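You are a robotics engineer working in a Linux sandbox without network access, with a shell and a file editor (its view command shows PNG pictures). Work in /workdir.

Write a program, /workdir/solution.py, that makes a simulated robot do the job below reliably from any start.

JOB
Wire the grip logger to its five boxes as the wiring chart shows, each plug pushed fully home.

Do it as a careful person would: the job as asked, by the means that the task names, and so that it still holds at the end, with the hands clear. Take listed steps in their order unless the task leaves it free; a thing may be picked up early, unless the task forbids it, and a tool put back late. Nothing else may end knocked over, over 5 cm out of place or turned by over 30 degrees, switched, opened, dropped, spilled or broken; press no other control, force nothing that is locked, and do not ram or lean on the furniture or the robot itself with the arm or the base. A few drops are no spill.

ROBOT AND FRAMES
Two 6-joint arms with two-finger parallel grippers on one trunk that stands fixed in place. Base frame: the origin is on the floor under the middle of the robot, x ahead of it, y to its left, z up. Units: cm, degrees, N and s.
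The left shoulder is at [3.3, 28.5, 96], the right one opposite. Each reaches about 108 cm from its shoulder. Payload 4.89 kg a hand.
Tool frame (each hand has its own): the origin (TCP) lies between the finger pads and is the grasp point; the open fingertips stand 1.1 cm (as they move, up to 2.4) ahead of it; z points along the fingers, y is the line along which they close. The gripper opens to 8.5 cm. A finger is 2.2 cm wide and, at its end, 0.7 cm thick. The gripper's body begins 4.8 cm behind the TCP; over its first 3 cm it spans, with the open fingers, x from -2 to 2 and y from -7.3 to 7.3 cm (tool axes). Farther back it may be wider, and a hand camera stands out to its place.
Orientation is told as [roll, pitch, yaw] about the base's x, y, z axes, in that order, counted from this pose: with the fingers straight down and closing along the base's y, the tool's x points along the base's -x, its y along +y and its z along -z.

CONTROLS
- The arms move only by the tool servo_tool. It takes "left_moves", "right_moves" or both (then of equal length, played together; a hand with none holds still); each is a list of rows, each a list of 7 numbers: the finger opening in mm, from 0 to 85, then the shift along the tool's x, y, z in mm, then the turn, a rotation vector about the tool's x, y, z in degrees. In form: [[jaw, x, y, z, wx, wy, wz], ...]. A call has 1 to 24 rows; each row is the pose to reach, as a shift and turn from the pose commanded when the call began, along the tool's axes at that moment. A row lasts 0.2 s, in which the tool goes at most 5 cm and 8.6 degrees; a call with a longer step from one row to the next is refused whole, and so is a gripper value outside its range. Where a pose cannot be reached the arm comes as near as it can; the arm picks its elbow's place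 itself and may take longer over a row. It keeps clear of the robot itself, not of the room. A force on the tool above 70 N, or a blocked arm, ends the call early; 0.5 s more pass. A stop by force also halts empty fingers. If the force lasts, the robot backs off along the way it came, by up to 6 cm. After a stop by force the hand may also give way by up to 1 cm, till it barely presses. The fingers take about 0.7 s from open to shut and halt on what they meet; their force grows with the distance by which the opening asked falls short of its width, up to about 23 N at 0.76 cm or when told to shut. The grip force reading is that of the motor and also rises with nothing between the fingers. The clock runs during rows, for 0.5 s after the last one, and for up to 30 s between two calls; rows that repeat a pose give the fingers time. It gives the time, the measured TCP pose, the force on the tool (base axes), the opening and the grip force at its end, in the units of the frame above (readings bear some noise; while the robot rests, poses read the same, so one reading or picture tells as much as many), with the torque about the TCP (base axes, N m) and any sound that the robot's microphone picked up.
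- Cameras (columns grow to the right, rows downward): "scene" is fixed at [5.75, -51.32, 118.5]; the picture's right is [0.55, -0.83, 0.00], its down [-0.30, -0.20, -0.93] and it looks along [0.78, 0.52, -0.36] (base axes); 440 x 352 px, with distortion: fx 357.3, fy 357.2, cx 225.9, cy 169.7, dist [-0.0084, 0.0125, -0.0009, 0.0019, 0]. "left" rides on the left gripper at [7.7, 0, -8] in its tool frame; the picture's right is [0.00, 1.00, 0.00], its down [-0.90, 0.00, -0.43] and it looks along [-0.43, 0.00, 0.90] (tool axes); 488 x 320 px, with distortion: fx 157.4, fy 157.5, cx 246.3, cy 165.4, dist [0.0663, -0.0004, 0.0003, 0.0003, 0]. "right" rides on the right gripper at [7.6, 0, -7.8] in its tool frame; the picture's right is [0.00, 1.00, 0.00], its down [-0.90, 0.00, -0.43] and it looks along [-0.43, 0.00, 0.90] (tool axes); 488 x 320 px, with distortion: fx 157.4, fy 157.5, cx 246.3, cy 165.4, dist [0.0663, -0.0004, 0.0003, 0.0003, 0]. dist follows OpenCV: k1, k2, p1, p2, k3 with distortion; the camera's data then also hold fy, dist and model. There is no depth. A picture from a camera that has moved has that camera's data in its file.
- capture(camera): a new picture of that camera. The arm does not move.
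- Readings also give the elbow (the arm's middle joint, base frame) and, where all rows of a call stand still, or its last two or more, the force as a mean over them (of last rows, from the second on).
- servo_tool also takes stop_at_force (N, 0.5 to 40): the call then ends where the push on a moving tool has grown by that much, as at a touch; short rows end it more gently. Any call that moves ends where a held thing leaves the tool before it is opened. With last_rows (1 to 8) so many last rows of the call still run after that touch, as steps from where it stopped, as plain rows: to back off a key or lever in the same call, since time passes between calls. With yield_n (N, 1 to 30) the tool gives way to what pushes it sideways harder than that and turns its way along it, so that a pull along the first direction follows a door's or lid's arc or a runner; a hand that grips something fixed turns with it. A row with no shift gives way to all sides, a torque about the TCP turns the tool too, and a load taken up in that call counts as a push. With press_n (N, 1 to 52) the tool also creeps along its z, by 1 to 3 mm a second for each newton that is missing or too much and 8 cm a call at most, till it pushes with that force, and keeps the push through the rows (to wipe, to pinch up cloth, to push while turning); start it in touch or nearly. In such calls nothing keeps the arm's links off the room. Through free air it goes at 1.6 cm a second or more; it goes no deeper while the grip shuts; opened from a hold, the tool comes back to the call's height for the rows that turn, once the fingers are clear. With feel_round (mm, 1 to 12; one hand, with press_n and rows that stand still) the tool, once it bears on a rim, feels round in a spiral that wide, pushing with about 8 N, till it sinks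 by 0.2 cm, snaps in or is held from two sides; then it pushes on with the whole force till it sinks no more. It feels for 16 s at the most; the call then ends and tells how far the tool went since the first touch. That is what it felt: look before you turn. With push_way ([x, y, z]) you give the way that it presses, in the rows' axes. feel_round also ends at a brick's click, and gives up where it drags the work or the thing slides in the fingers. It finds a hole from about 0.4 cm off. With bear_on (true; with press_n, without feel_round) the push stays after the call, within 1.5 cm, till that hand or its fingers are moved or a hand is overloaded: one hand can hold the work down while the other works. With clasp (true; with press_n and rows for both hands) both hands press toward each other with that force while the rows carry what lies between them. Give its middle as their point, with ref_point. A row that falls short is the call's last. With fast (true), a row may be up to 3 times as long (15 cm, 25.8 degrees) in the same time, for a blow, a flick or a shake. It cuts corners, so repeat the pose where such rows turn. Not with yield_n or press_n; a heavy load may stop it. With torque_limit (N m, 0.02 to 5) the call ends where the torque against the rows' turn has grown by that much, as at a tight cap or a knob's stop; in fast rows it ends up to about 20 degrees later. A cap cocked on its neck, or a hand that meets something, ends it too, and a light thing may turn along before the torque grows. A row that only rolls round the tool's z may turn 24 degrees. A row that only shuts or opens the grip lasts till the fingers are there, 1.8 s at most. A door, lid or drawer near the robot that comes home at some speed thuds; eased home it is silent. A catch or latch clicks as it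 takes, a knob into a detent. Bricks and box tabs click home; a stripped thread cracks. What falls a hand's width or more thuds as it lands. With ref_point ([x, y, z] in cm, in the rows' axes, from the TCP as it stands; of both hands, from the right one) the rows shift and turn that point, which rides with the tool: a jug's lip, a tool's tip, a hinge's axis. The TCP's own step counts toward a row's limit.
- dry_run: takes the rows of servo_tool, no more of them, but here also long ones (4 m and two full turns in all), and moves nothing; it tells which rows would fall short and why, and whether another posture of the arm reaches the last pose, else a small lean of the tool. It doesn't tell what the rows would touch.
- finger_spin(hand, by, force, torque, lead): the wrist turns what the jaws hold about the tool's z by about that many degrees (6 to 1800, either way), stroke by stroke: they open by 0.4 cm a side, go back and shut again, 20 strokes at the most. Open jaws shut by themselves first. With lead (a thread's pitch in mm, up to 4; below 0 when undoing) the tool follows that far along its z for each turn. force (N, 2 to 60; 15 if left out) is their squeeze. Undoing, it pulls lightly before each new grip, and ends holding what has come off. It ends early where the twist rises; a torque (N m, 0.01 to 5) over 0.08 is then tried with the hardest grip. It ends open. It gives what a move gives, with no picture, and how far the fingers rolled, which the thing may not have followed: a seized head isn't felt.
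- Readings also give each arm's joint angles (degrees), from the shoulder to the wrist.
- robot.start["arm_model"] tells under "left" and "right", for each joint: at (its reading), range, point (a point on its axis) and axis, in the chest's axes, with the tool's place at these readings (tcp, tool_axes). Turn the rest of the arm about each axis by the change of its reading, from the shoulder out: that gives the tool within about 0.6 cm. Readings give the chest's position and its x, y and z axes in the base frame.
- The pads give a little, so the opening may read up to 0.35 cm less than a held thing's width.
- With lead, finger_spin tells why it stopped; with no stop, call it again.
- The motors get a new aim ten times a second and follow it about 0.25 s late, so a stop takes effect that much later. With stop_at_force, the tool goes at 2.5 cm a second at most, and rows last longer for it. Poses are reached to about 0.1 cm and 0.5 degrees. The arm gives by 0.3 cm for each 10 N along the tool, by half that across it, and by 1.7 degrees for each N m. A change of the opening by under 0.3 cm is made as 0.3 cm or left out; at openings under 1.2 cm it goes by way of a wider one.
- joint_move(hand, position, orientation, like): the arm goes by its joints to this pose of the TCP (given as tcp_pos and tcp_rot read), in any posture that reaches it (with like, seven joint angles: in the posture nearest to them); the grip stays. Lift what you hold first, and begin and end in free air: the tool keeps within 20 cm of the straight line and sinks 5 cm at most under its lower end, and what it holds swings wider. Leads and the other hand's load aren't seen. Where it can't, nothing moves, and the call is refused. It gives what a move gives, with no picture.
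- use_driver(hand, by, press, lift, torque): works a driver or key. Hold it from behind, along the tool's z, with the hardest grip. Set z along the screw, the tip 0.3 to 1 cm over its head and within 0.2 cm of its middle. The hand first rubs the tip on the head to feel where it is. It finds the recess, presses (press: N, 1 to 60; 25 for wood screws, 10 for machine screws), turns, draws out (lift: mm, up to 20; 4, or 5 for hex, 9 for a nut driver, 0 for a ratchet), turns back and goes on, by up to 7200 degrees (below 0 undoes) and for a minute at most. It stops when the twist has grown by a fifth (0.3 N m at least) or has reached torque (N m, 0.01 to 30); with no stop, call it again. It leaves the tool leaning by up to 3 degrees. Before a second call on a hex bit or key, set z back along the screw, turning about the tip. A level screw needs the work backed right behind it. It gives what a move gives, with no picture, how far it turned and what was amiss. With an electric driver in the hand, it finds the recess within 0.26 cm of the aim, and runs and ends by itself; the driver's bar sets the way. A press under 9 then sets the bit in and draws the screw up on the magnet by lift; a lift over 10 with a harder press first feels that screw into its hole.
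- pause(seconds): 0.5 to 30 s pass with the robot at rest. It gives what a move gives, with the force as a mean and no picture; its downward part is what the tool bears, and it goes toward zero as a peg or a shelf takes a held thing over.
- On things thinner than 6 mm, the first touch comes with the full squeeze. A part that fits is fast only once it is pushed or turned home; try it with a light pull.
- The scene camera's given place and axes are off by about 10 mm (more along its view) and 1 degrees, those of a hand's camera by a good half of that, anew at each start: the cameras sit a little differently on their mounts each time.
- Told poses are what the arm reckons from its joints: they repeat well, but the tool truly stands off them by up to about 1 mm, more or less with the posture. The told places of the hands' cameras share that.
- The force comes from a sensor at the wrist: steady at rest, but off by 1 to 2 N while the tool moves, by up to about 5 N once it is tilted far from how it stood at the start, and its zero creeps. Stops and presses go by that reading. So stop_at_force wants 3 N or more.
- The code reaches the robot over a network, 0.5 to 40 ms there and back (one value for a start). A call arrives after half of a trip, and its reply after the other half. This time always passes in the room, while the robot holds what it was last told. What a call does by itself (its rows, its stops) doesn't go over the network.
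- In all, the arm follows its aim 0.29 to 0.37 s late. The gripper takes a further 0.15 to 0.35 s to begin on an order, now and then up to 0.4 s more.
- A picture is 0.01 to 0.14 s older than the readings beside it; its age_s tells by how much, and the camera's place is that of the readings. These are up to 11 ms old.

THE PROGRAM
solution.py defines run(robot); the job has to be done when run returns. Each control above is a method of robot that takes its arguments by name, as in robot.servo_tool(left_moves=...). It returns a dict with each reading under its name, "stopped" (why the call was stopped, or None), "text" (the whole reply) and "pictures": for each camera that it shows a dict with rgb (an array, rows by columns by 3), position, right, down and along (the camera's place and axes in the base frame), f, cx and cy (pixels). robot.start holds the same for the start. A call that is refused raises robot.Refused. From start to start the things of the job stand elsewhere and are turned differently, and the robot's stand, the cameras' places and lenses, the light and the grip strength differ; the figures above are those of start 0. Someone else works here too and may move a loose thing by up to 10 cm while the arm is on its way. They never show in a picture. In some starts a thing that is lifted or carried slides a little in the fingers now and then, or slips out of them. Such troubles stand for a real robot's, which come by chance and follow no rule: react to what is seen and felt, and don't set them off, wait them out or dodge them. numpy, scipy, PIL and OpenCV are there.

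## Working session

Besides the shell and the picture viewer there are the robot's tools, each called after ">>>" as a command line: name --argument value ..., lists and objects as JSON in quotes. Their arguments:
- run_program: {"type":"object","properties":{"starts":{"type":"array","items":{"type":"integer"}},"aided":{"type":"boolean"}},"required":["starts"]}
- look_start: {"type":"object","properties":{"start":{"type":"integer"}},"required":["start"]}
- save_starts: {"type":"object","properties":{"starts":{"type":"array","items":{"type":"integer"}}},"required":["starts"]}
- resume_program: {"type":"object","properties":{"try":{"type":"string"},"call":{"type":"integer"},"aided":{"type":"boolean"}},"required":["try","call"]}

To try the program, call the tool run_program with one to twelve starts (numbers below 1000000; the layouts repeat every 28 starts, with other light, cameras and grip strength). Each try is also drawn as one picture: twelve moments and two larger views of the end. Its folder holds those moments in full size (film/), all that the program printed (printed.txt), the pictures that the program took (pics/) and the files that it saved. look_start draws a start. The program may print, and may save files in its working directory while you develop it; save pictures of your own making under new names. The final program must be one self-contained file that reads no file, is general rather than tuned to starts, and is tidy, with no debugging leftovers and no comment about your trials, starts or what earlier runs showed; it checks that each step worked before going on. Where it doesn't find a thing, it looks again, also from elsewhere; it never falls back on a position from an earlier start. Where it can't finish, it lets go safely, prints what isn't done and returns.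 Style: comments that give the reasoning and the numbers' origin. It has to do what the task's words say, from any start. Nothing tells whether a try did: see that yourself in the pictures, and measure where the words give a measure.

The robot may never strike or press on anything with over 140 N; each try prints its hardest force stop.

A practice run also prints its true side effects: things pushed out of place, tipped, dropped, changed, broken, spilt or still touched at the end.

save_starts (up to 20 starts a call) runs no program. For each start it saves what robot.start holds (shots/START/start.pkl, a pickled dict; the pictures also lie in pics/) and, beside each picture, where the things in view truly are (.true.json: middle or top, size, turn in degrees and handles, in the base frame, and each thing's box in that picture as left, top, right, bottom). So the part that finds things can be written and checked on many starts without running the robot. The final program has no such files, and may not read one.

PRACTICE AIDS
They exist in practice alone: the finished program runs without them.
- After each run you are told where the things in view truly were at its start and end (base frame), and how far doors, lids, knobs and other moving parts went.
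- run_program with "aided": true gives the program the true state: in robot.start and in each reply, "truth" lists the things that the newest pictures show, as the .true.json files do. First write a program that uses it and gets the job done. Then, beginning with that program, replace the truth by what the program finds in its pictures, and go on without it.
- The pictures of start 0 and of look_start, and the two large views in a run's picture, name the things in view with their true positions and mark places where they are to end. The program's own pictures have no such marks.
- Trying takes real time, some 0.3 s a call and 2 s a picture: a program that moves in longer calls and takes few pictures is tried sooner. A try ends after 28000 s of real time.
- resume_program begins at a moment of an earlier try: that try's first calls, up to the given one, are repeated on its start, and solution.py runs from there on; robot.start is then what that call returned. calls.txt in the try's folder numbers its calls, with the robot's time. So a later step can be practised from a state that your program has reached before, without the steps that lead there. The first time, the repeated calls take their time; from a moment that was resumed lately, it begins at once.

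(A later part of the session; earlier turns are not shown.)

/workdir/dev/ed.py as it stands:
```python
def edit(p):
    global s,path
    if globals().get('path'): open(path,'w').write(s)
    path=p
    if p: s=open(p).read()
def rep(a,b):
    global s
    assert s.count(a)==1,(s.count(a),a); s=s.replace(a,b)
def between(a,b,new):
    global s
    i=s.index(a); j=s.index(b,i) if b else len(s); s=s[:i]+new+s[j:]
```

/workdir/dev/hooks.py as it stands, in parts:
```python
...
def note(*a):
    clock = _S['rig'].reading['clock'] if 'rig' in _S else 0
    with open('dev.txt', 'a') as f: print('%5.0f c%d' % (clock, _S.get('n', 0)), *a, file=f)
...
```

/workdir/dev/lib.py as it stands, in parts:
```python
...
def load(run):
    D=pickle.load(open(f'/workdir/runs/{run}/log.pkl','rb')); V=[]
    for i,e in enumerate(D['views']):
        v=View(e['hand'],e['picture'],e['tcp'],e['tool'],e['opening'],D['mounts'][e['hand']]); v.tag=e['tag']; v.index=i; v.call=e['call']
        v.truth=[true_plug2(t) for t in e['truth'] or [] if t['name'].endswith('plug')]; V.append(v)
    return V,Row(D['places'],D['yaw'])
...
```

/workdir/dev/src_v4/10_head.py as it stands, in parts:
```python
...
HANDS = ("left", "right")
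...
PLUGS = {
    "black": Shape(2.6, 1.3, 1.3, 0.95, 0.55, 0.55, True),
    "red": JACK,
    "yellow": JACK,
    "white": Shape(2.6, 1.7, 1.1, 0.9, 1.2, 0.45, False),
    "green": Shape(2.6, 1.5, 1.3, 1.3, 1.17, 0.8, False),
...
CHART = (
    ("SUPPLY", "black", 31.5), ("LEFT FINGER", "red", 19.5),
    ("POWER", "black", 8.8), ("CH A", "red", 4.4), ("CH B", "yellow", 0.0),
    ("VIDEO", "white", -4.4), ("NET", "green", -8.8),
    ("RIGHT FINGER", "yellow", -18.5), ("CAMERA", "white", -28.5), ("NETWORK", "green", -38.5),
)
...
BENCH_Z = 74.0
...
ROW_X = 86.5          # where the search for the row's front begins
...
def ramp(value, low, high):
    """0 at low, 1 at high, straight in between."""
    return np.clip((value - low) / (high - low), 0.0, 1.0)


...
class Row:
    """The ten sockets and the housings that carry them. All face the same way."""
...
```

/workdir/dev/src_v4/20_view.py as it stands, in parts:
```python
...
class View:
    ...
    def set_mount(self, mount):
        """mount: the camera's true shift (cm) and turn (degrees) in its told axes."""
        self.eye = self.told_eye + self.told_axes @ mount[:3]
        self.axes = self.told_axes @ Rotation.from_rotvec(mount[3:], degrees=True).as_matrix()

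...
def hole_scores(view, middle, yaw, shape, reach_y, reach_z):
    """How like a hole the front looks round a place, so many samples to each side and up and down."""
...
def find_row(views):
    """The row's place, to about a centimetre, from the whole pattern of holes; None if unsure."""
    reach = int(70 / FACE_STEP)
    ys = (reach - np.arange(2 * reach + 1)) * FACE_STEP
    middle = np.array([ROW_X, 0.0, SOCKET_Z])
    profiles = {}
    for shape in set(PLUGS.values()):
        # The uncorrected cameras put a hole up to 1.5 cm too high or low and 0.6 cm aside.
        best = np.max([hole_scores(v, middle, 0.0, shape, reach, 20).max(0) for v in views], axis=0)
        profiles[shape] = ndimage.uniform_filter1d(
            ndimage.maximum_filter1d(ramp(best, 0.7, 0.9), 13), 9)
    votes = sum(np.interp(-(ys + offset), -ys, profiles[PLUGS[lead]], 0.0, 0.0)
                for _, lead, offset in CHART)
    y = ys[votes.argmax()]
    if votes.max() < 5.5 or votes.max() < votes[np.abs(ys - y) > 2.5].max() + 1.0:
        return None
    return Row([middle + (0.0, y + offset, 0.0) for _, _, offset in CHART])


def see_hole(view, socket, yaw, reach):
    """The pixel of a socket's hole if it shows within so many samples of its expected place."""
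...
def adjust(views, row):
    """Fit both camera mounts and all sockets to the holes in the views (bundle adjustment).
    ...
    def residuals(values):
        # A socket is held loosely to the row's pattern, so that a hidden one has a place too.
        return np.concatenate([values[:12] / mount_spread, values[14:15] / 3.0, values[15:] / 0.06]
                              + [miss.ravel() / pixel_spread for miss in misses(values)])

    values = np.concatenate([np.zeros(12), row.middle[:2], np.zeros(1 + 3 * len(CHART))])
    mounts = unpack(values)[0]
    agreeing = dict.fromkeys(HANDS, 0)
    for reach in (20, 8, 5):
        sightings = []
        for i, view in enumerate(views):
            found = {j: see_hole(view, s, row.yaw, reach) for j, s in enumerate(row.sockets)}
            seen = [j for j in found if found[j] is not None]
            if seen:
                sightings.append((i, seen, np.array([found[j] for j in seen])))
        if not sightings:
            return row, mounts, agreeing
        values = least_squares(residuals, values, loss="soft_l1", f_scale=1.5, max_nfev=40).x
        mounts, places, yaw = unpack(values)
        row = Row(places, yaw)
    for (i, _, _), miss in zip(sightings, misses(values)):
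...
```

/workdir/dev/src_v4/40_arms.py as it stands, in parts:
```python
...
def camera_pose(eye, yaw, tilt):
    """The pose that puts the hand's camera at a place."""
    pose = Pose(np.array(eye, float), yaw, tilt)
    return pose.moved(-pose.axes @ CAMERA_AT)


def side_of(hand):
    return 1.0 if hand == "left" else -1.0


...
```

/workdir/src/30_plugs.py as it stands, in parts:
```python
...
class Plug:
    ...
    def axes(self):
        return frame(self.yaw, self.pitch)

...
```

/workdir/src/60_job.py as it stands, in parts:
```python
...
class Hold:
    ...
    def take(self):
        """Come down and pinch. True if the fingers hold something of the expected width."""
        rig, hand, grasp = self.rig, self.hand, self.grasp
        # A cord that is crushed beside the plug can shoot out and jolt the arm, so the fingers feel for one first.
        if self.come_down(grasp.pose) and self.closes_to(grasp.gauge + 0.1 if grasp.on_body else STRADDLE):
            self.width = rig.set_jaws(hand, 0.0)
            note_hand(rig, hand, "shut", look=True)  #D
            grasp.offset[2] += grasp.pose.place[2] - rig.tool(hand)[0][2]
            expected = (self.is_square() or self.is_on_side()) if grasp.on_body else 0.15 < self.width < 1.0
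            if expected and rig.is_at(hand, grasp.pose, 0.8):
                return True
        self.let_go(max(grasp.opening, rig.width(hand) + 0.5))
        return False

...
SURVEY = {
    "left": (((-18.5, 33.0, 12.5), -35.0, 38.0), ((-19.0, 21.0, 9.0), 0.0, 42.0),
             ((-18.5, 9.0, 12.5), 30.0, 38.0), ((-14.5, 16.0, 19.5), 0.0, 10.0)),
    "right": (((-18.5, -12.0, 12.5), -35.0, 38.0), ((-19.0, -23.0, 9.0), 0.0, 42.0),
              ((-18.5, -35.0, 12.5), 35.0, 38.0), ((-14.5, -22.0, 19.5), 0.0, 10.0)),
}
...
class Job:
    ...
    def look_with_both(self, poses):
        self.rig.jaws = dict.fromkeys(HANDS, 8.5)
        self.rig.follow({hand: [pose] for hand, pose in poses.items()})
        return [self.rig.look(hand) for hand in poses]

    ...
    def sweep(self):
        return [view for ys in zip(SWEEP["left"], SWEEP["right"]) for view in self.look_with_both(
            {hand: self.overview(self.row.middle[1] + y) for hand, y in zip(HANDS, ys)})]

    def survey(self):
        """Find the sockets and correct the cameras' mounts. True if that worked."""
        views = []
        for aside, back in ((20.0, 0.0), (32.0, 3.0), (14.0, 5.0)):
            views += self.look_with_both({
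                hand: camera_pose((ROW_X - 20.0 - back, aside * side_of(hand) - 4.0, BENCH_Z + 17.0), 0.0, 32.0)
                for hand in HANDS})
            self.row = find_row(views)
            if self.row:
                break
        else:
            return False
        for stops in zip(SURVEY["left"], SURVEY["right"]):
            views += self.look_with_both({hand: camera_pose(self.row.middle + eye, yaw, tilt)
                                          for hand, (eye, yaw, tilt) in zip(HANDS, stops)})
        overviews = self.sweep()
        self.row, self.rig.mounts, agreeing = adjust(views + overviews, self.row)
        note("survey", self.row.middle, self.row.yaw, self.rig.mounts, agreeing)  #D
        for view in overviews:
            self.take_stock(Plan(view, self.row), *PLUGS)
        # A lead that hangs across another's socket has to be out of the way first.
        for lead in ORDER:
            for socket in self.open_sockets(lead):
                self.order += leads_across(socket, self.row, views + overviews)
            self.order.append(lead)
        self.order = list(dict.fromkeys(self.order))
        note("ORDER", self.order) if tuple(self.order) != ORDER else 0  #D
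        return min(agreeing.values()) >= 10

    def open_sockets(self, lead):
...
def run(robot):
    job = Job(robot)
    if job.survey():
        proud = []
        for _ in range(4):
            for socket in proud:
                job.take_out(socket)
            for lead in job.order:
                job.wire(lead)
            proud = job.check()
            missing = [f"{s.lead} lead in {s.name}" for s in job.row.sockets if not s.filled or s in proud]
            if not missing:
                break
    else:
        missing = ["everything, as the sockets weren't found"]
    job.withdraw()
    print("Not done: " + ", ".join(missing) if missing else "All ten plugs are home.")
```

```bash
cd /workdir && export OMP_NUM_THREADS=1; cat > dev/t15.py <<'E'
exec(open('/workdir/dev/lib.py').read())
V,row=load(sys.argv[1]); V=V[:14]
for v in V: v.set_mount(np.zeros(6))
r0=find_row(V[:2]); print(r0.middle)
for v in V:
    s=''
    for so in r0.sockets:
        sc=hole_scores(v,so.place,0.,so.shape,20,20); a,b=np.unravel_index(sc.argmax(),sc.shape)
        s+=' %4.2f(%3d,%3d)'%(sc.max(),b-20,a-20) if sc.max()>.7 else ' '*14
    print(v.index,v.hand[0],s)
print(adjust(V,r0)[1:])
E
python3 dev/t15.py 021_start93
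```

```text
[86.5   2.08 77.6 ]
0 l  0.96(-18, 11) 0.95(-10,  9) 0.96( -3,  7) 0.98(  0,  6) 0.96(  3,  5) 0.97(  5,  4) 0.98(  8,  4)                                          
1 r                                            0.97( 20, 13)                                           0.99(-16, 11) 0.97( -6, 10) 0.97(  3,  9)
2 l  0.97(-13, 12) 0.96( -3, 10) 0.95(  5, 10) 0.93(  8,  9) 0.94( 12,  8) 0.92( 15,  8) 0.94( 19,  7)                                          
3 r                                                                                      0.79(-20, 12) 0.98(-14, 12) 0.98( -4, 12) 0.95(  5, 12)
4 l  0.97(-13,  9) 0.98( -5,  7) 0.95(  3,  6) 0.96(  6,  5) 0.97(  9,  4) 0.97( 12,  4)                                                        
5 r                                            0.88( 20, 12)                             0.77(-20, 11) 0.98(-14, 10) 0.96( -3,  9) 0.98(  6,  8)
6 l  0.94(-10,  7) 0.96( -5,  6) 0.96( -1,  4) 0.96(  1,  3) 0.97(  3,  3)                                                                      
7 r                                                                        0.89(-20, 12) 0.96(-19, 12) 0.96(-11, 10) 0.97( -4,  8) 0.94(  3,  6)
8 l  0.94(-19, 13) 0.98( -9, 10) 0.97( -1,  7) 0.97(  2,  6) 0.96(  4,  5) 0.98(  7,  4) 0.97(  9,  3)                                          
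9 r                              0.92( 10, 19) 0.94( 17, 18)                                           0.98(-13, 15) 0.95( -1, 14) 0.97(  9, 12)
10 l  0.74(-20, 12)               0.93( -7,  6) 0.95( -4,  5)                             0.97(  2,  2) 0.96(  6,  0)                            
11 r                                                                                                    0.97( -7, 10)               0.97( 10,  7)
12 l  0.94( -6,  5)               0.95(  3, -1) 0.94(  4, -2) 0.96(  5, -3)                                                                      
13 r                                                                        0.86( 13, 15)                                           0.96(-10, 11)
({'left': array([ 0.38,  0.38,  0.91, -0.06,  0.37,  0.66]), 'right': array([-1.66,  0.36,  0.47, -0.78,  4.85,  0.39])}, {'left': 39, 'right': 10})
```

```bash
cd /workdir && export OMP_NUM_THREADS=1; cp -r src dev/src_v5; cat > /tmp/e.py <<'E'
exec(open('/workdir/dev/ed.py').read())
edit('/workdir/src/20_view.py')
rep('''    for reach in (20, 8, 5):
        sightings = []
        for i, view in enumerate(views):
            found = {j: see_hole(view, s, row.yaw, reach) for j, s in enumerate(row.sockets)}
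''','''    # At first a hole may show 3 cm from its place. The logger's could then be taken for each other.
    lone = [j for j, offset in enumerate(offsets) if abs(offset) > 10.0]
    for reach, sought in ((40, lone), (14, range(len(CHART))), (8, range(len(CHART))), (5, range(len(CHART)))):
        sightings = []
        for i, view in enumerate(views):
            found = {j: see_hole(view, row.sockets[j], row.yaw, reach) for j in sought}
''')
edit(None)
E
python3 /tmp/e.py; python3 dev/t15.py 021_start93 | tail -1
cat > dev/t16.py <<'E'
# survey under larger mount errors
exec(open('/workdir/dev/lib.py').read())
import os
rng=np.random.default_rng(int(sys.argv[1])); K=float(sys.argv[2])
runs=[os.path.basename(r) for r in sorted(glob.glob('/workdir/runs/0[12]*_start*')) if os.path.exists(r+'/log.pkl') and r.split('/')[-1][:3] in ('013','014','017','020','021')]
for run in runs[int(sys.argv[1])%2::2]:
    V,row=load(run); V=V[:14]
    for v in V: v.set_mount(np.zeros(6))
    r0=find_row(V[:2]) or Row([row.middle+(0,o,0) for _,_,o in CHART])
    ref,M,A=adjust(V,r0); true=[(v.eye.copy(),v.axes.copy()) for v in V]
    s='%s %s d%.2f |'%(run[2:],list(A.values()),np.abs(ref.middle-row.middle).max())
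    for k in range(3):
        m={h:rng.normal(size=6)*K*np.array([.45,.45,.65,.4,.4,.4]) for h in HANDS}
        for v,(e,a) in zip(V,true):
            v.told_axes=a@Rotation.from_rotvec(-m[v.hand][3:],degrees=True).as_matrix(); v.told_eye=e-v.told_axes@m[v.hand][:3]; v.set_mount(np.zeros(6))
        r=find_row(V[:2]); t='' 
        if r is None: r=find_row(V[:10]); t='*'
        if r is None: s+=' NOROW'; continue
        r,M2,A2=adjust(V,r)
        err=max(np.abs(a.place-b.place).max() for a,b in zip(r.sockets,ref.sockets)); me=max(np.abs(M2[h]-m[h]).max() for h in HANDS)
        s+=' %s%d/%.2f/%.2f%s'%(t,min(A2.values()),err,me,' BAD'*bool(me>.5))
    print(s,flush=True)
E
(timeout 550 python3 dev/t16.py 0 2 > /tmp/o0 & timeout 550 python3 dev/t16.py 1 2 > /tmp/o1; wait); cat /tmp/o0 /tmp/o1
```

```text
({'left': array([0.37, 0.41, 0.87, 0.02, 0.23, 0.69]), 'right': array([ 0.23,  0.29,  1.21, -0.71,  0.03,  0.36])}, {'left': 38, 'right': 36})
3_start10 [40, 49] d0.00 | 40/0.00/0.01 40/0.00/0.02 40/0.00/0.01
3_start12 [40, 42] d0.00 | NOROW 40/0.00/0.02 *40/0.00/0.02
3_start14 [33, 44] d0.00 | *33/0.00/0.04 32/0.01/0.04 29/0.01/0.21
3_start7 [29, 35] d0.00 | 29/0.01/0.04 29/0.01/0.07 29/0.01/0.02
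4_start16 [34, 41] d0.00 | *34/0.06/0.04 34/0.00/0.04 *34/0.06/0.04
4_start18 [44, 45] d0.00 | 44/0.00/0.01 44/0.01/0.02 44/0.01/0.03
4_start22 [38, 38] d0.00 | 38/0.00/0.04 38/0.01/0.03 *38/0.00/0.01
4_start24 [36, 39] d0.00 | 37/0.01/0.07 37/0.01/0.07 NOROW
4_start26 [27, 34] d0.00 | 27/0.00/0.02 27/0.00/0.01 NOROW
4_start28 [33, 36] d0.00 | 33/0.00/0.02 32/0.01/0.02 34/0.01/0.04
7_start29 [40, 36] d0.00 | NOROW *36/0.00/0.01 36/0.00/0.01
7_start31 [27, 25] d0.00 | 25/0.00/0.06 25/0.01/0.05 *25/0.01/0.02
7_start44 [31, 38] d0.00 | 30/0.02/0.05 31/0.00/0.01 31/0.01/0.02
7_start49 [42, 40] d0.00 | *40/0.00/0.01 NOROW NOROW
7_start52 [40, 39] d0.00 | 39/0.01/0.02 39/0.01/0.02 39/0.01/0.01
0_start59 [30, 28] d0.00 | 28/0.05/0.14 *28/0.01/0.02 *28/0.01/0.04
0_start62 [29, 38] d0.00 | 28/0.02/0.12 28/0.02/0.07 *28/0.02/0.05
0_start64 [42, 38] d0.00 | 39/0.01/0.02 38/0.01/0.03 38/0.00/0.03
0_start66 [42, 45] d0.00 | 42/0.01/0.02 42/0.00/0.02 *42/0.00/0.01
1_start108 [39, 37] d0.00 | *37/0.00/0.01 37/0.00/0.01 37/0.00/0.01
1_start111 [30, 33] d0.00 | *30/0.00/0.00 NOROW *30/0.00/0.01
1_start67 [36, 40] d0.00 | *36/0.00/0.01 36/0.00/0.01 *36/0.01/0.03
1_start87 [28, 29] d0.00 | 29/0.01/0.04 29/0.01/0.05 28/0.00/0.04
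3_start11 [39, 36] d0.00 | 35/0.00/0.02 35/0.01/0.02 NOROW
3_start13 [36, 38] d0.00 | 36/0.00/0.01 36/0.00/0.02 36/0.00/0.01
3_start15 [33, 35] d0.01 | 33/0.01/0.03 33/0.01/0.02 *32/0.00/0.01
3_start8 [29, 39] d0.00 | 29/0.01/0.03 0/0.13/3.21 BAD 29/0.00/0.02
4_start17 [36, 32] d0.00 | 32/0.00/0.01 33/0.01/0.03 33/0.00/0.01
4_start21 [43, 40] d0.00 | 39/0.01/0.02 NOROW 40/0.00/0.02
4_start23 [40, 39] d0.00 | 39/0.00/0.02 39/0.01/0.02 39/0.00/0.04
4_start25 [26, 38] d0.01 | 27/0.01/0.10 27/0.01/0.10 27/0.00/0.04
4_start27 [28, 34] d0.00 | *28/0.00/0.02 28/0.00/0.02 *28/0.01/0.01
4_start4 [24, 38] d0.00 | 25/0.01/0.07 25/0.01/0.03 25/0.01/0.08
7_start30 [41, 43] d0.00 | 41/0.00/0.01 41/0.01/0.03 41/0.00/0.01
7_start32 [34, 43] d0.00 | *34/0.00/0.02 NOROW 34/0.01/0.03
7_start47 [40, 41] d0.00 | 40/0.00/0.02 40/0.01/0.01 40/0.00/0.02
7_start51 [36, 38] d0.00 | 35/0.01/0.04 35/0.00/0.02 36/0.00/0.02
7_start56 [32, 44] d0.00 | 32/0.01/0.03 NOROW *32/0.01/0.06
0_start61 [27, 34] d0.00 | 26/0.02/0.13 *28/0.02/0.06 27/0.01/0.04
0_start63 [38, 40] d0.00 | 38/0.00/0.01 NOROW *38/0.00/0.02
0_start65 [40, 38] d0.00 | NOROW 38/0.00/0.03 38/0.01/0.01
0_start80 [39, 32] d0.00 | 32/0.00/0.01 *32/0.00/0.01 32/0.00/0.03
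1_start110 [23, 33] d0.00 | *23/0.00/0.03 NOROW 23/0.01/0.02
1_start121 [39, 37] d0.00 | 37/0.00/0.05 *37/0.00/0.02 NOROW
1_start84 [40, 39] d0.00 | 39/0.01/0.01 *39/0.01/0.02 39/0.00/0.03
1_start93 [38, 36] d0.09 | *36/0.01/0.01 36/0.00/0.02 36/0.00/0.01
```

```bash
cd /workdir && export OMP_NUM_THREADS=1; cat dev/ed.py; cat > /tmp/e.py <<'E'
exec(open('/workdir/dev/ed.py').read())
edit('/workdir/src/20_view.py')
between('''    profiles = {}
    for shape in set''','''    return Row([middle + (0.0, y + offset''','''    votes = 0.0
    for view in views:
        # An uncorrected camera may put the holes 3 cm too high or low, 1 cm aside, and a tenth too far apart.
        holes = {shape: ramp(hole_scores(view, middle, 0.0, shape, reach, 36).max(0), 0.7, 0.9)
                 for shape in set(PLUGS.values())}
        eye = view.eye[1]
        fits = [sum(np.interp(-eye - (ys + offset - eye) * scale, -ys, ndimage.maximum_filter1d(holes[PLUGS[lead]], 7))
                    for _, lead, offset in CHART) for scale in np.linspace(0.87, 1.13, 21)]
        votes += ndimage.uniform_filter1d(ndimage.maximum_filter1d(np.max(fits, axis=0), 31), 15) / len(views)
    y = ys[votes.argmax()]
    find_row.last = votes.max(), votes[np.abs(ys - y) > 3.0].max()  #D
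    if votes.max() < max(3.0, votes[np.abs(ys - y) > 3.0].max() + 0.5):
        return None
''')
edit(None)
E
python3 /tmp/e.py; sed -n '/^def find_row/,/^def see_hole/p' src/20_view.py
cat > dev/t17.py <<'E'
exec(open('/workdir/dev/lib.py').read())
import os
rng=np.random.default_rng(int(sys.argv[1])); K=float(sys.argv[2])
runs=[os.path.basename(r) for r in sorted(glob.glob('/workdir/runs/0[12]*_start*')) if os.path.exists(r+'/log.pkl') and r.split('/')[-1][:3] in ('013','014','017','020','021')]
for run in runs[int(sys.argv[1])%2::2]:
    V,row=load(run); V=V[:2]
    true=[(v.eye.copy(),v.axes.copy()) for v in V]
    s='%s |'%(run[2:])
    for k in range(5):
        m={h:rng.normal(size=6)*K*np.array([.45,.45,.65,.4,.4,.4]) for h in HANDS}
        for v,(e,a) in zip(V,true):
            if k:
                v.told_axes=a@Rotation.from_rotvec(-m[v.hand][3:],degrees=True).as_matrix(); v.told_eye=e-v.told_axes@m[v.hand][:3]
            v.set_mount(np.zeros(6))
        r=find_row(V)
        s+='  %.1f/%.1f '%find_row.last+('NONE' if r is None else '%+.1f'%(r.middle[1]-row.middle[1]))
    print(s,flush=True)
E
(timeout 550 python3 dev/t17.py 0 2 > /tmp/o0 & timeout 550 python3 dev/t17.py 1 2 > /tmp/o1; wait); cat /tmp/o0 /tmp/o1
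```

```text
def edit(p):
    global s,path
    if globals().get('path'): open(path,'w').write(s)
    path=p
    if p: s=open(p).read()
def rep(a,b):
    global s
    assert s.count(a)==1,(s.count(a),a); s=s.replace(a,b)
def between(a,b,new):
    global s
    i=s.index(a); j=s.index(b,i) if b else len(s); s=s[:i]+new+s[j:]
def find_row(views):
    """The row's place, to about a centimetre, from the whole pattern of holes; None if unsure."""
    reach = int(70 / FACE_STEP)
    ys = (reach - np.arange(2 * reach + 1)) * FACE_STEP
    middle = np.array([ROW_X, 0.0, SOCKET_Z])
    votes = 0.0
    for view in views:
        # An uncorrected camera may put the holes 3 cm too high or low, 1 cm aside, and a tenth too far apart.
        holes = {shape: ramp(hole_scores(view, middle, 0.0, shape, reach, 36).max(0), 0.7, 0.9)
                 for shape in set(PLUGS.values())}
        eye = view.eye[1]
        fits = [sum(np.interp(-eye - (ys + offset - eye) * scale, -ys, ndimage.maximum_filter1d(holes[PLUGS[lead]], 7))
                    for _, lead, offset in CHART) for scale in np.linspace(0.87, 1.13, 21)]
        votes += ndimage.uniform_filter1d(ndimage.maximum_filter1d(np.max(fits, axis=0), 31), 15) / len(views)
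    y = ys[votes.argmax()]
    find_row.last = votes.max(), votes[np.abs(ys - y) > 3.0].max()  #D
    if votes.max() < max(3.0, votes[np.abs(ys - y) > 3.0].max() + 0.5):
        return None
    return Row([middle + (0.0, y + offset, 0.0) for _, _, offset in CHART])


def see_hole(view, socket, yaw, reach):
3_start10 |  7.5/3.7 +0.5  7.0/4.4 +0.9  7.5/3.8 +0.2  6.5/4.8 -0.7  6.0/5.2 -0.1
3_start12 |  7.0/3.6 +0.5  7.0/3.7 +0.2  7.0/3.6 +1.0  6.8/3.5 +0.5  6.1/4.6 +0.1
3_start14 |  7.5/3.8 +0.5  6.5/4.8 +0.9  5.6/2.6 +0.7  7.2/3.6 +0.0  7.0/3.8 -0.8
3_start7 |  6.5/3.2 +0.5  6.3/3.2 +0.4  6.5/3.4 +0.3  5.6/3.0 +0.8  5.6/3.5 +0.9
4_start16 |  6.5/3.0 +1.0  6.5/2.9 +0.2  5.6/3.9 -0.5  3.7/2.0 +0.3  6.5/2.5 +0.9
4_start18 |  7.5/3.5 +0.6  7.1/4.1 +0.3  7.5/3.7 -0.1  7.5/3.7 -0.3  7.3/3.9 -0.7
4_start22 |  7.5/3.6 -0.2  7.5/3.6 -0.3  7.1/4.0 +0.1  6.2/5.3 -0.2  7.3/3.4 +0.8
4_start24 |  6.5/3.1 +0.4  6.5/3.6 +0.5  6.5/3.0 -0.4  6.5/3.2 +2.1  3.4/1.6 +1.2
4_start26 |  6.1/2.9 +0.4  6.0/3.4 +1.0  5.5/2.9 -0.6  5.6/3.0 -1.0  5.3/2.7 +0.5
4_start28 |  7.4/3.8 +0.5  6.5/3.6 -0.1  7.5/3.5 +0.3  7.0/3.3 +0.1  6.5/3.7 +0.8
7_start29 |  7.0/3.3 +0.4  6.9/3.4 +0.0  7.0/3.7 +1.6  7.0/4.0 -0.4  7.0/3.7 +0.2
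7_start31 |  5.7/2.3 +0.6  4.3/2.0 +0.2  4.0/1.8 -0.2  5.1/2.9 +1.0  4.2/2.1 +0.4
7_start44 |  6.2/2.5 +0.3  4.9/2.0 +1.1  6.3/2.8 -0.2  6.5/2.8 +0.6  6.0/3.2 +1.5
7_start49 |  7.2/3.7 +0.7  7.0/3.7 +1.9  7.4/3.4 -0.2  7.0/3.5 -0.2  7.2/4.1 +1.2
7_start52 |  7.0/3.6 +1.4  7.0/3.6 +0.6  7.0/3.1 +0.6  7.0/3.3 +0.9  7.0/3.2 +0.6
0_start59 |  5.8/2.2 +0.4  5.8/2.1 +0.7  4.1/1.9 +0.8  5.3/1.9 +0.5  4.6/2.7 +2.0
0_start62 |  6.9/3.6 -0.2  4.7/2.7 +0.9  6.2/3.6 +0.4  6.8/3.5 +0.6  7.0/3.5 +1.1
0_start64 |  7.0/3.9 +0.6  7.0/3.4 +1.5  3.1/1.6 +0.3  7.0/3.6 +1.6  6.9/3.7 +0.8
0_start66 |  7.5/3.6 +0.1  7.5/3.4 -0.2  7.5/3.4 -0.5  7.5/3.9 +0.9  7.5/3.7 +0.2
1_start108 |  7.0/3.4 +1.3  6.8/3.2 +0.3  7.0/3.0 -0.3  7.0/3.4 +1.2  7.0/3.5 -0.3
1_start111 |  5.9/3.2 +0.3  5.1/3.0 -0.1  4.4/2.3 +0.6  5.7/3.3 +0.2  5.7/3.2 -0.5
1_start67 |  7.0/3.9 +0.6  7.0/3.3 +1.6  6.1/4.2 -1.6  6.3/3.2 +0.4  7.0/3.2 -0.4
1_start87 |  5.9/2.4 +1.0  5.3/2.1 -1.4  4.0/3.6 NONE  5.3/2.3 +0.5  4.8/1.9 -0.5
3_start11 |  7.0/4.0 +1.2  6.9/3.6 +0.9  4.2/2.6 -1.2  6.3/3.5 +0.8  7.0/3.5 -0.1
3_start13 |  6.5/3.5 +0.5  7.0/3.9 +1.6  6.6/3.6 -0.9  6.3/3.4 +1.3  6.6/3.7 -0.5
3_start15 |  6.9/3.2 +0.2  6.4/3.0 +0.8  6.8/3.2 -0.1  6.0/3.1 +0.4  7.0/3.3 +1.3
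3_start8 |  7.5/3.7 +0.3  6.5/3.4 -0.4  6.6/3.4 +0.3  7.5/4.4 +1.4  7.3/3.6 +0.7
4_start17 |  7.5/4.1 +0.5  7.4/4.4 +1.0  4.1/2.3 +0.1  6.6/3.4 -0.5  6.5/3.5 +0.1
4_start21 |  7.5/3.9 +0.3  7.5/4.0 +2.0  7.3/3.6 -0.5  7.1/3.4 +0.8  7.5/3.6 -0.4
4_start23 |  7.5/4.0 +0.7  7.5/4.2 +1.1  7.5/3.7 +0.1  7.5/3.9 +0.7  4.7/2.5 +0.7
4_start25 |  6.6/3.0 -0.2  6.4/3.7 -0.6  7.0/3.4 -0.3  6.5/3.2 -0.6  7.0/3.1 +0.0
4_start27 |  5.5/3.0 +0.0  5.3/3.0 -0.5  5.7/3.0 +1.5  3.9/2.6 -0.3  4.3/2.6 +0.3
4_start4 |  7.3/3.9 +0.6  6.9/3.4 +0.3  7.3/3.7 -0.0  6.9/3.7 +0.2  4.6/2.5 +1.5
7_start30 |  7.5/4.1 +0.5  7.5/3.6 +0.1  7.2/3.3 +0.2  7.5/4.0 +1.1  6.3/3.1 +0.2
7_start32 |  7.0/3.4 -0.2  6.6/3.9 +1.4  6.5/3.3 +0.3  5.1/3.2 +2.4  6.9/3.3 +1.4
7_start47 |  7.4/3.7 +1.0  6.9/3.4 +0.2  7.5/3.7 +0.5  7.2/4.0 +0.7  6.5/3.4 +0.7
7_start51 |  7.5/3.6 +0.6  7.5/3.9 +0.6  7.4/4.3 +0.1  7.5/4.2 +1.5  7.5/4.3 +0.5
7_start56 |  7.3/4.0 +0.3  5.1/3.8 +0.0  7.2/3.7 -0.6  7.3/3.4 -0.2  6.1/5.3 -0.3
0_start61 |  7.0/4.1 +0.9  6.5/3.5 +1.3  6.9/3.7 +1.0  7.0/3.5 +0.3  5.6/3.2 -0.1
0_start63 |  7.4/3.9 +0.6  6.1/5.2 -0.1  7.0/4.3 +0.1  5.3/3.5 +0.6  6.4/3.8 +1.7
0_start65 |  7.0/3.4 +0.2  5.9/4.0 -0.7  6.3/2.8 -0.0  6.5/3.6 +1.9  7.0/3.1 -0.2
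0_start80 |  6.4/3.4 +1.1  6.1/3.0 -0.2  6.4/3.2 -0.9  6.3/3.2 +0.3  6.4/2.7 +0.4
1_start110 |  5.5/2.8 +0.5  3.6/1.9 +2.2  5.5/2.8 +0.3  3.4/1.9 -0.6  5.4/2.7 -0.1
1_start121 |  7.3/3.6 +0.3  7.1/3.5 +0.1  7.2/3.9 -0.1  7.4/3.9 +0.6  7.4/3.5 +0.6
1_start84 |  7.3/3.9 +0.3  7.4/3.6 +0.7  6.2/3.3 +0.0  7.2/3.6 -0.8  7.4/4.1 +0.3
1_start93 |  6.5/3.2 +0.4  4.6/3.5 +2.4  5.1/2.1 +1.2  5.8/3.1 -0.4  3.7/2.5 +0.5
```

```bash
cd /workdir && export OMP_NUM_THREADS=1; cat > /tmp/e.py <<'E'
exec(open('/workdir/dev/ed.py').read())
edit('/workdir/src/20_view.py')
rep("axis=0), 31), 15) / len(views)","axis=0), 31), 31) / len(views)")
rep("    find_row.last = votes.max(), votes[np.abs(ys - y) > 3.0].max()  #D\n","")
rep("    if votes.max() < max(3.0,","    # A view shows about six holes; shifted by one of the logger's sockets, the pattern still fits half of them.\n    if votes.max() < max(2.5,")
edit('/workdir/src/60_job.py')
between('    def survey(self):','        for view in overviews:','''    def survey(self, aside, back):
        """Find the sockets and correct the cameras' mounts, beginning so far aside and back. True if that worked."""
        views = self.look_with_both({
            hand: camera_pose((ROW_X - 20.0 - back, aside * side_of(hand) - 4.0, BENCH_Z + 17.0), 0.0, 32.0)
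            for hand in HANDS})
        self.row = find_row(views)
        if self.row is None:
            return False
        for stops in zip(SURVEY["left"], SURVEY["right"]):
            views += self.look_with_both({hand: camera_pose(self.row.middle + eye + (-back, 0.0, back), yaw, tilt)
                                          for hand, (eye, yaw, tilt) in zip(HANDS, stops)})
        overviews = self.sweep()
        self.row, mounts, agreeing = adjust(views + overviews, self.row)
        note("survey", self.row.middle, self.row.yaw, mounts, agreeing)  #D
        # Each camera sees some 25 to 45 holes. A wrong fit explains only a few of them.
        if min(agreeing.values()) < 15:
            return False
        self.rig.mounts = mounts
''')
rep("        return min(agreeing.values()) >= 10\n","        return True\n")
rep("    if job.survey():\n","    if any(job.survey(aside, back) for aside, back in ((20.0, 0.0), (30.0, 2.0), (14.0, 4.0), (24.0, 1.0))):\n")
edit(None)
E
python3 /tmp/e.py; (timeout 550 python3 dev/t16.py 2 2 > /tmp/o0 & timeout 550 python3 dev/t16.py 3 2 > /tmp/o1; wait); cat /tmp/o0 /tmp/o1 | grep -E "BAD|NOROW|\*"; cat /tmp/o0 /tmp/o1 | wc -l
```

```text
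3_start11 [39, 36] d0.00 | *35/0.00/0.03 36/0.00/0.02 35/0.01/0.02
46
```

```bash
cd /workdir && grep -n -A14 "AGAIN POWER" runs/021_start67/dev.txt | head -50 | cut -c1-260; grep -n -B2 -A12 "c486\|c493" runs/021_start121/dev.txt | sed -n 1,50p | cut -c1-220
```

```text
188:  705 c426 TASK black [86.43  6.75 77.59] 0 AGAIN POWER
189-  710 c429     down [81.96  6.76 79.55] F [-0.2 -0.1  0.5] w 2.37  
190-  711 c430     soft -0.14 1.5 0.95
191-  714 c432     STOP stopped in row 2 (left hand): the held thing left the tool; the commanded pose is now the measured one
192-  714 c432     push -0.58 0.8 1.32 2 [-0.  -0.4 -0.7]
193-  714 c433     pressed [83.31  6.74 79.63] F [-0.6  0.2 -0.3] w 1.32 stopped in row 2 (left hand): the held thing left   v88 TRUE black [85.22  6.8  77.5 ] off [ 1.92  0.06 -2.13] dyaw -0 pitch 2
194-  718 c436 TASK red [86.44  2.35 77.59] 0 AGAIN CH A
195-  723 c439     down [81.58  2.38 79.52] F [-0.1  0.5  0.3] w 2.73  
196-  725 c440     soft -0.08 0.3 0.95
197-  727 c442     push 0.1 21.9 0.84 2 [0.   2.18 3.3 ]
198-  727 c443     pressed [82.24  2.31 79.57] F [-22.4   3.5   3.7] w 0.84   v89 TRUE red [85.   2.3 77.6] off [ 2.76 -0.01 -1.97] dyaw -0 pitch 0
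199-  731 c446 TASK yellow [86.44 -2.04 77.58] 0 AGAIN CH B
200-  736 c449     down [81.57 -2.06 79.54] F [-0.1  0.2 -0.2] w 2.55  
201-  737 c450     soft -0.02 0.3 0.95
202-  740 c453     push 0.08 23.8 0.93 3 [0.   1.97 2.4 ]
--
283:  976 c613 TASK black [86.43  6.75 77.59] 0 AGAIN POWER
284-  981 c616     down [81.96  6.73 79.55] F [-0.7  0.5 -0.4] w 2.55  
285-  983 c617     soft -0.02 0.0 0.95
286-  985 c619     push 0.05 23.4 0.96 2 [0.   2.77 2.6 ]
287-  985 c620     pressed [82.68  6.73 79.52] F [-23.7   3.4   2.5] w 0.96   v122 TRUE black [85.22  6.8  77.6 ] off [ 2.54  0.07 -1.92] dyaw 0 pitch 0
288-  989 c623 TASK red [86.44  2.35 77.59] 0 AGAIN CH A
289-  994 c626     down [81.54  2.35 79.53] F [-0.3  0.6 -0.1] w 2.43  
290-  995 c627     soft -0.08 0.0 0.95
291-  998 c630     push 0.07 23.9 0.87 3 [0.   2.27 2.9 ]
292-  998 c631     pressed [82.27  2.28 79.53] F [-24.8   2.7   3. ] w 0.87   v123 TRUE red [85.   2.3 77.6] off [ 2.73  0.02 -1.93] dyaw 0 pitch 0
293- 1003 c634 TASK yellow [86.44 -2.04 77.58] 0 AGAIN CH B
294- 1007 c637     down [81.52 -2.02 79.51] F [-1.   0.8 -0.3] w 2.61  
295- 1009 c638     soft 0.04 0.2 0.95
296- 1011 c640     push 0.06 21.5 0.99 2 [0.   2.88 2.  ]
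297- 1011 c641     pressed [82.28 -2.14 79.5 ] F [-22.3   3.1   1.4] w 0.99   v124 TRUE yellow [85.  -2.  77.6] off [ 2.72  0.14 -1.9 ] dyaw 0 pitch 0
227-  842 c482     push 1.43 28.4 1.52 6 [0.01 5.63 9.7 ]
228-  845 c484     pull 0 -1.2
229:  853 c486     FEEL [82.89 22.55 81.03] F [ 0.3 -0.9  1.2] w 0.28   v115 TRUE red [85.6  22.43 77.6 ] off [ 2.71 -0.13 -3.43] dyaw -178 pitch 0
230:  853 c486     push 1.5 0.7 0.28 0 [0.  0.1 0.7]
231-  855 c488     pull 0 0.8
232-  855 c489     BLOCKED [82.8  22.61 81.03] F [ 0.2 -0.9  0.8] w 0.28   v116 TRUE red [85.6  22.43 77.6 ] off [ 2.8  -0.19 -3.43] dyaw -178 pitch 0
233:  862 c493 TASK red [86.51 22.47 77.53] 0 AGAIN LEFT FINGER
234-  866 c496     down [81.65 22.49 79.53] F [ 1.1 -0.1  1.1] w 2.6  
235-  869 c497     soft 0.65 19.5 0.95
236-  869 c498     HELDUP [81.65 22.45 79.67] F [-0.4 -0.1  4.3] w 1.6   v117 TRUE red [85.48 22.59 77.47] off [ 3.83  0.15 -2.2 ] dyaw -168 pitch 2
237-  874 c504     push -0.68 16.5 1.52 6 [ 0.    0.26 -1.4 ]
238-  874 c505     pressed [83.09 22.49 79.43] F [-16.9   0.2   2.9] w 1.52   v118 TRUE red [84.83 23.39 77.48] off [ 1.73  0.91 -1.95] dyaw -98 pitch 1
239-  883 c511     down [81.6  22.46 79.53] F [1.2 0.1 0.7] w 2.65  
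240-  886 c512     soft 0.57 17.1 0.95
241-  886 c513     HELDUP [81.6  22.46 79.55] F [-2.2  0.7  1. ] w 1.52   v119 TRUE red [85.53 22.74 77.58] off [ 3.93  0.28 -1.97] dyaw -158 pitch 1
242-  891 c518     push -1.05 5.2 1.52 5 [-0.   -0.61 -1.1 ]
243-  891 c519     pressed [83.46 22.46 79.47] F [-7.4  0.1 -0.1] w 1.52   v120 TRUE red [85.69 23.25 77.58] off [ 2.23  0.79 -1.89] dyaw -109 pitch 1
244-  899 c525     down [81.65 22.46 79.46] F [0.6 0.4 1.1] w 2.65  
245-  900 c526     soft -0.02 0.9 0.95
```

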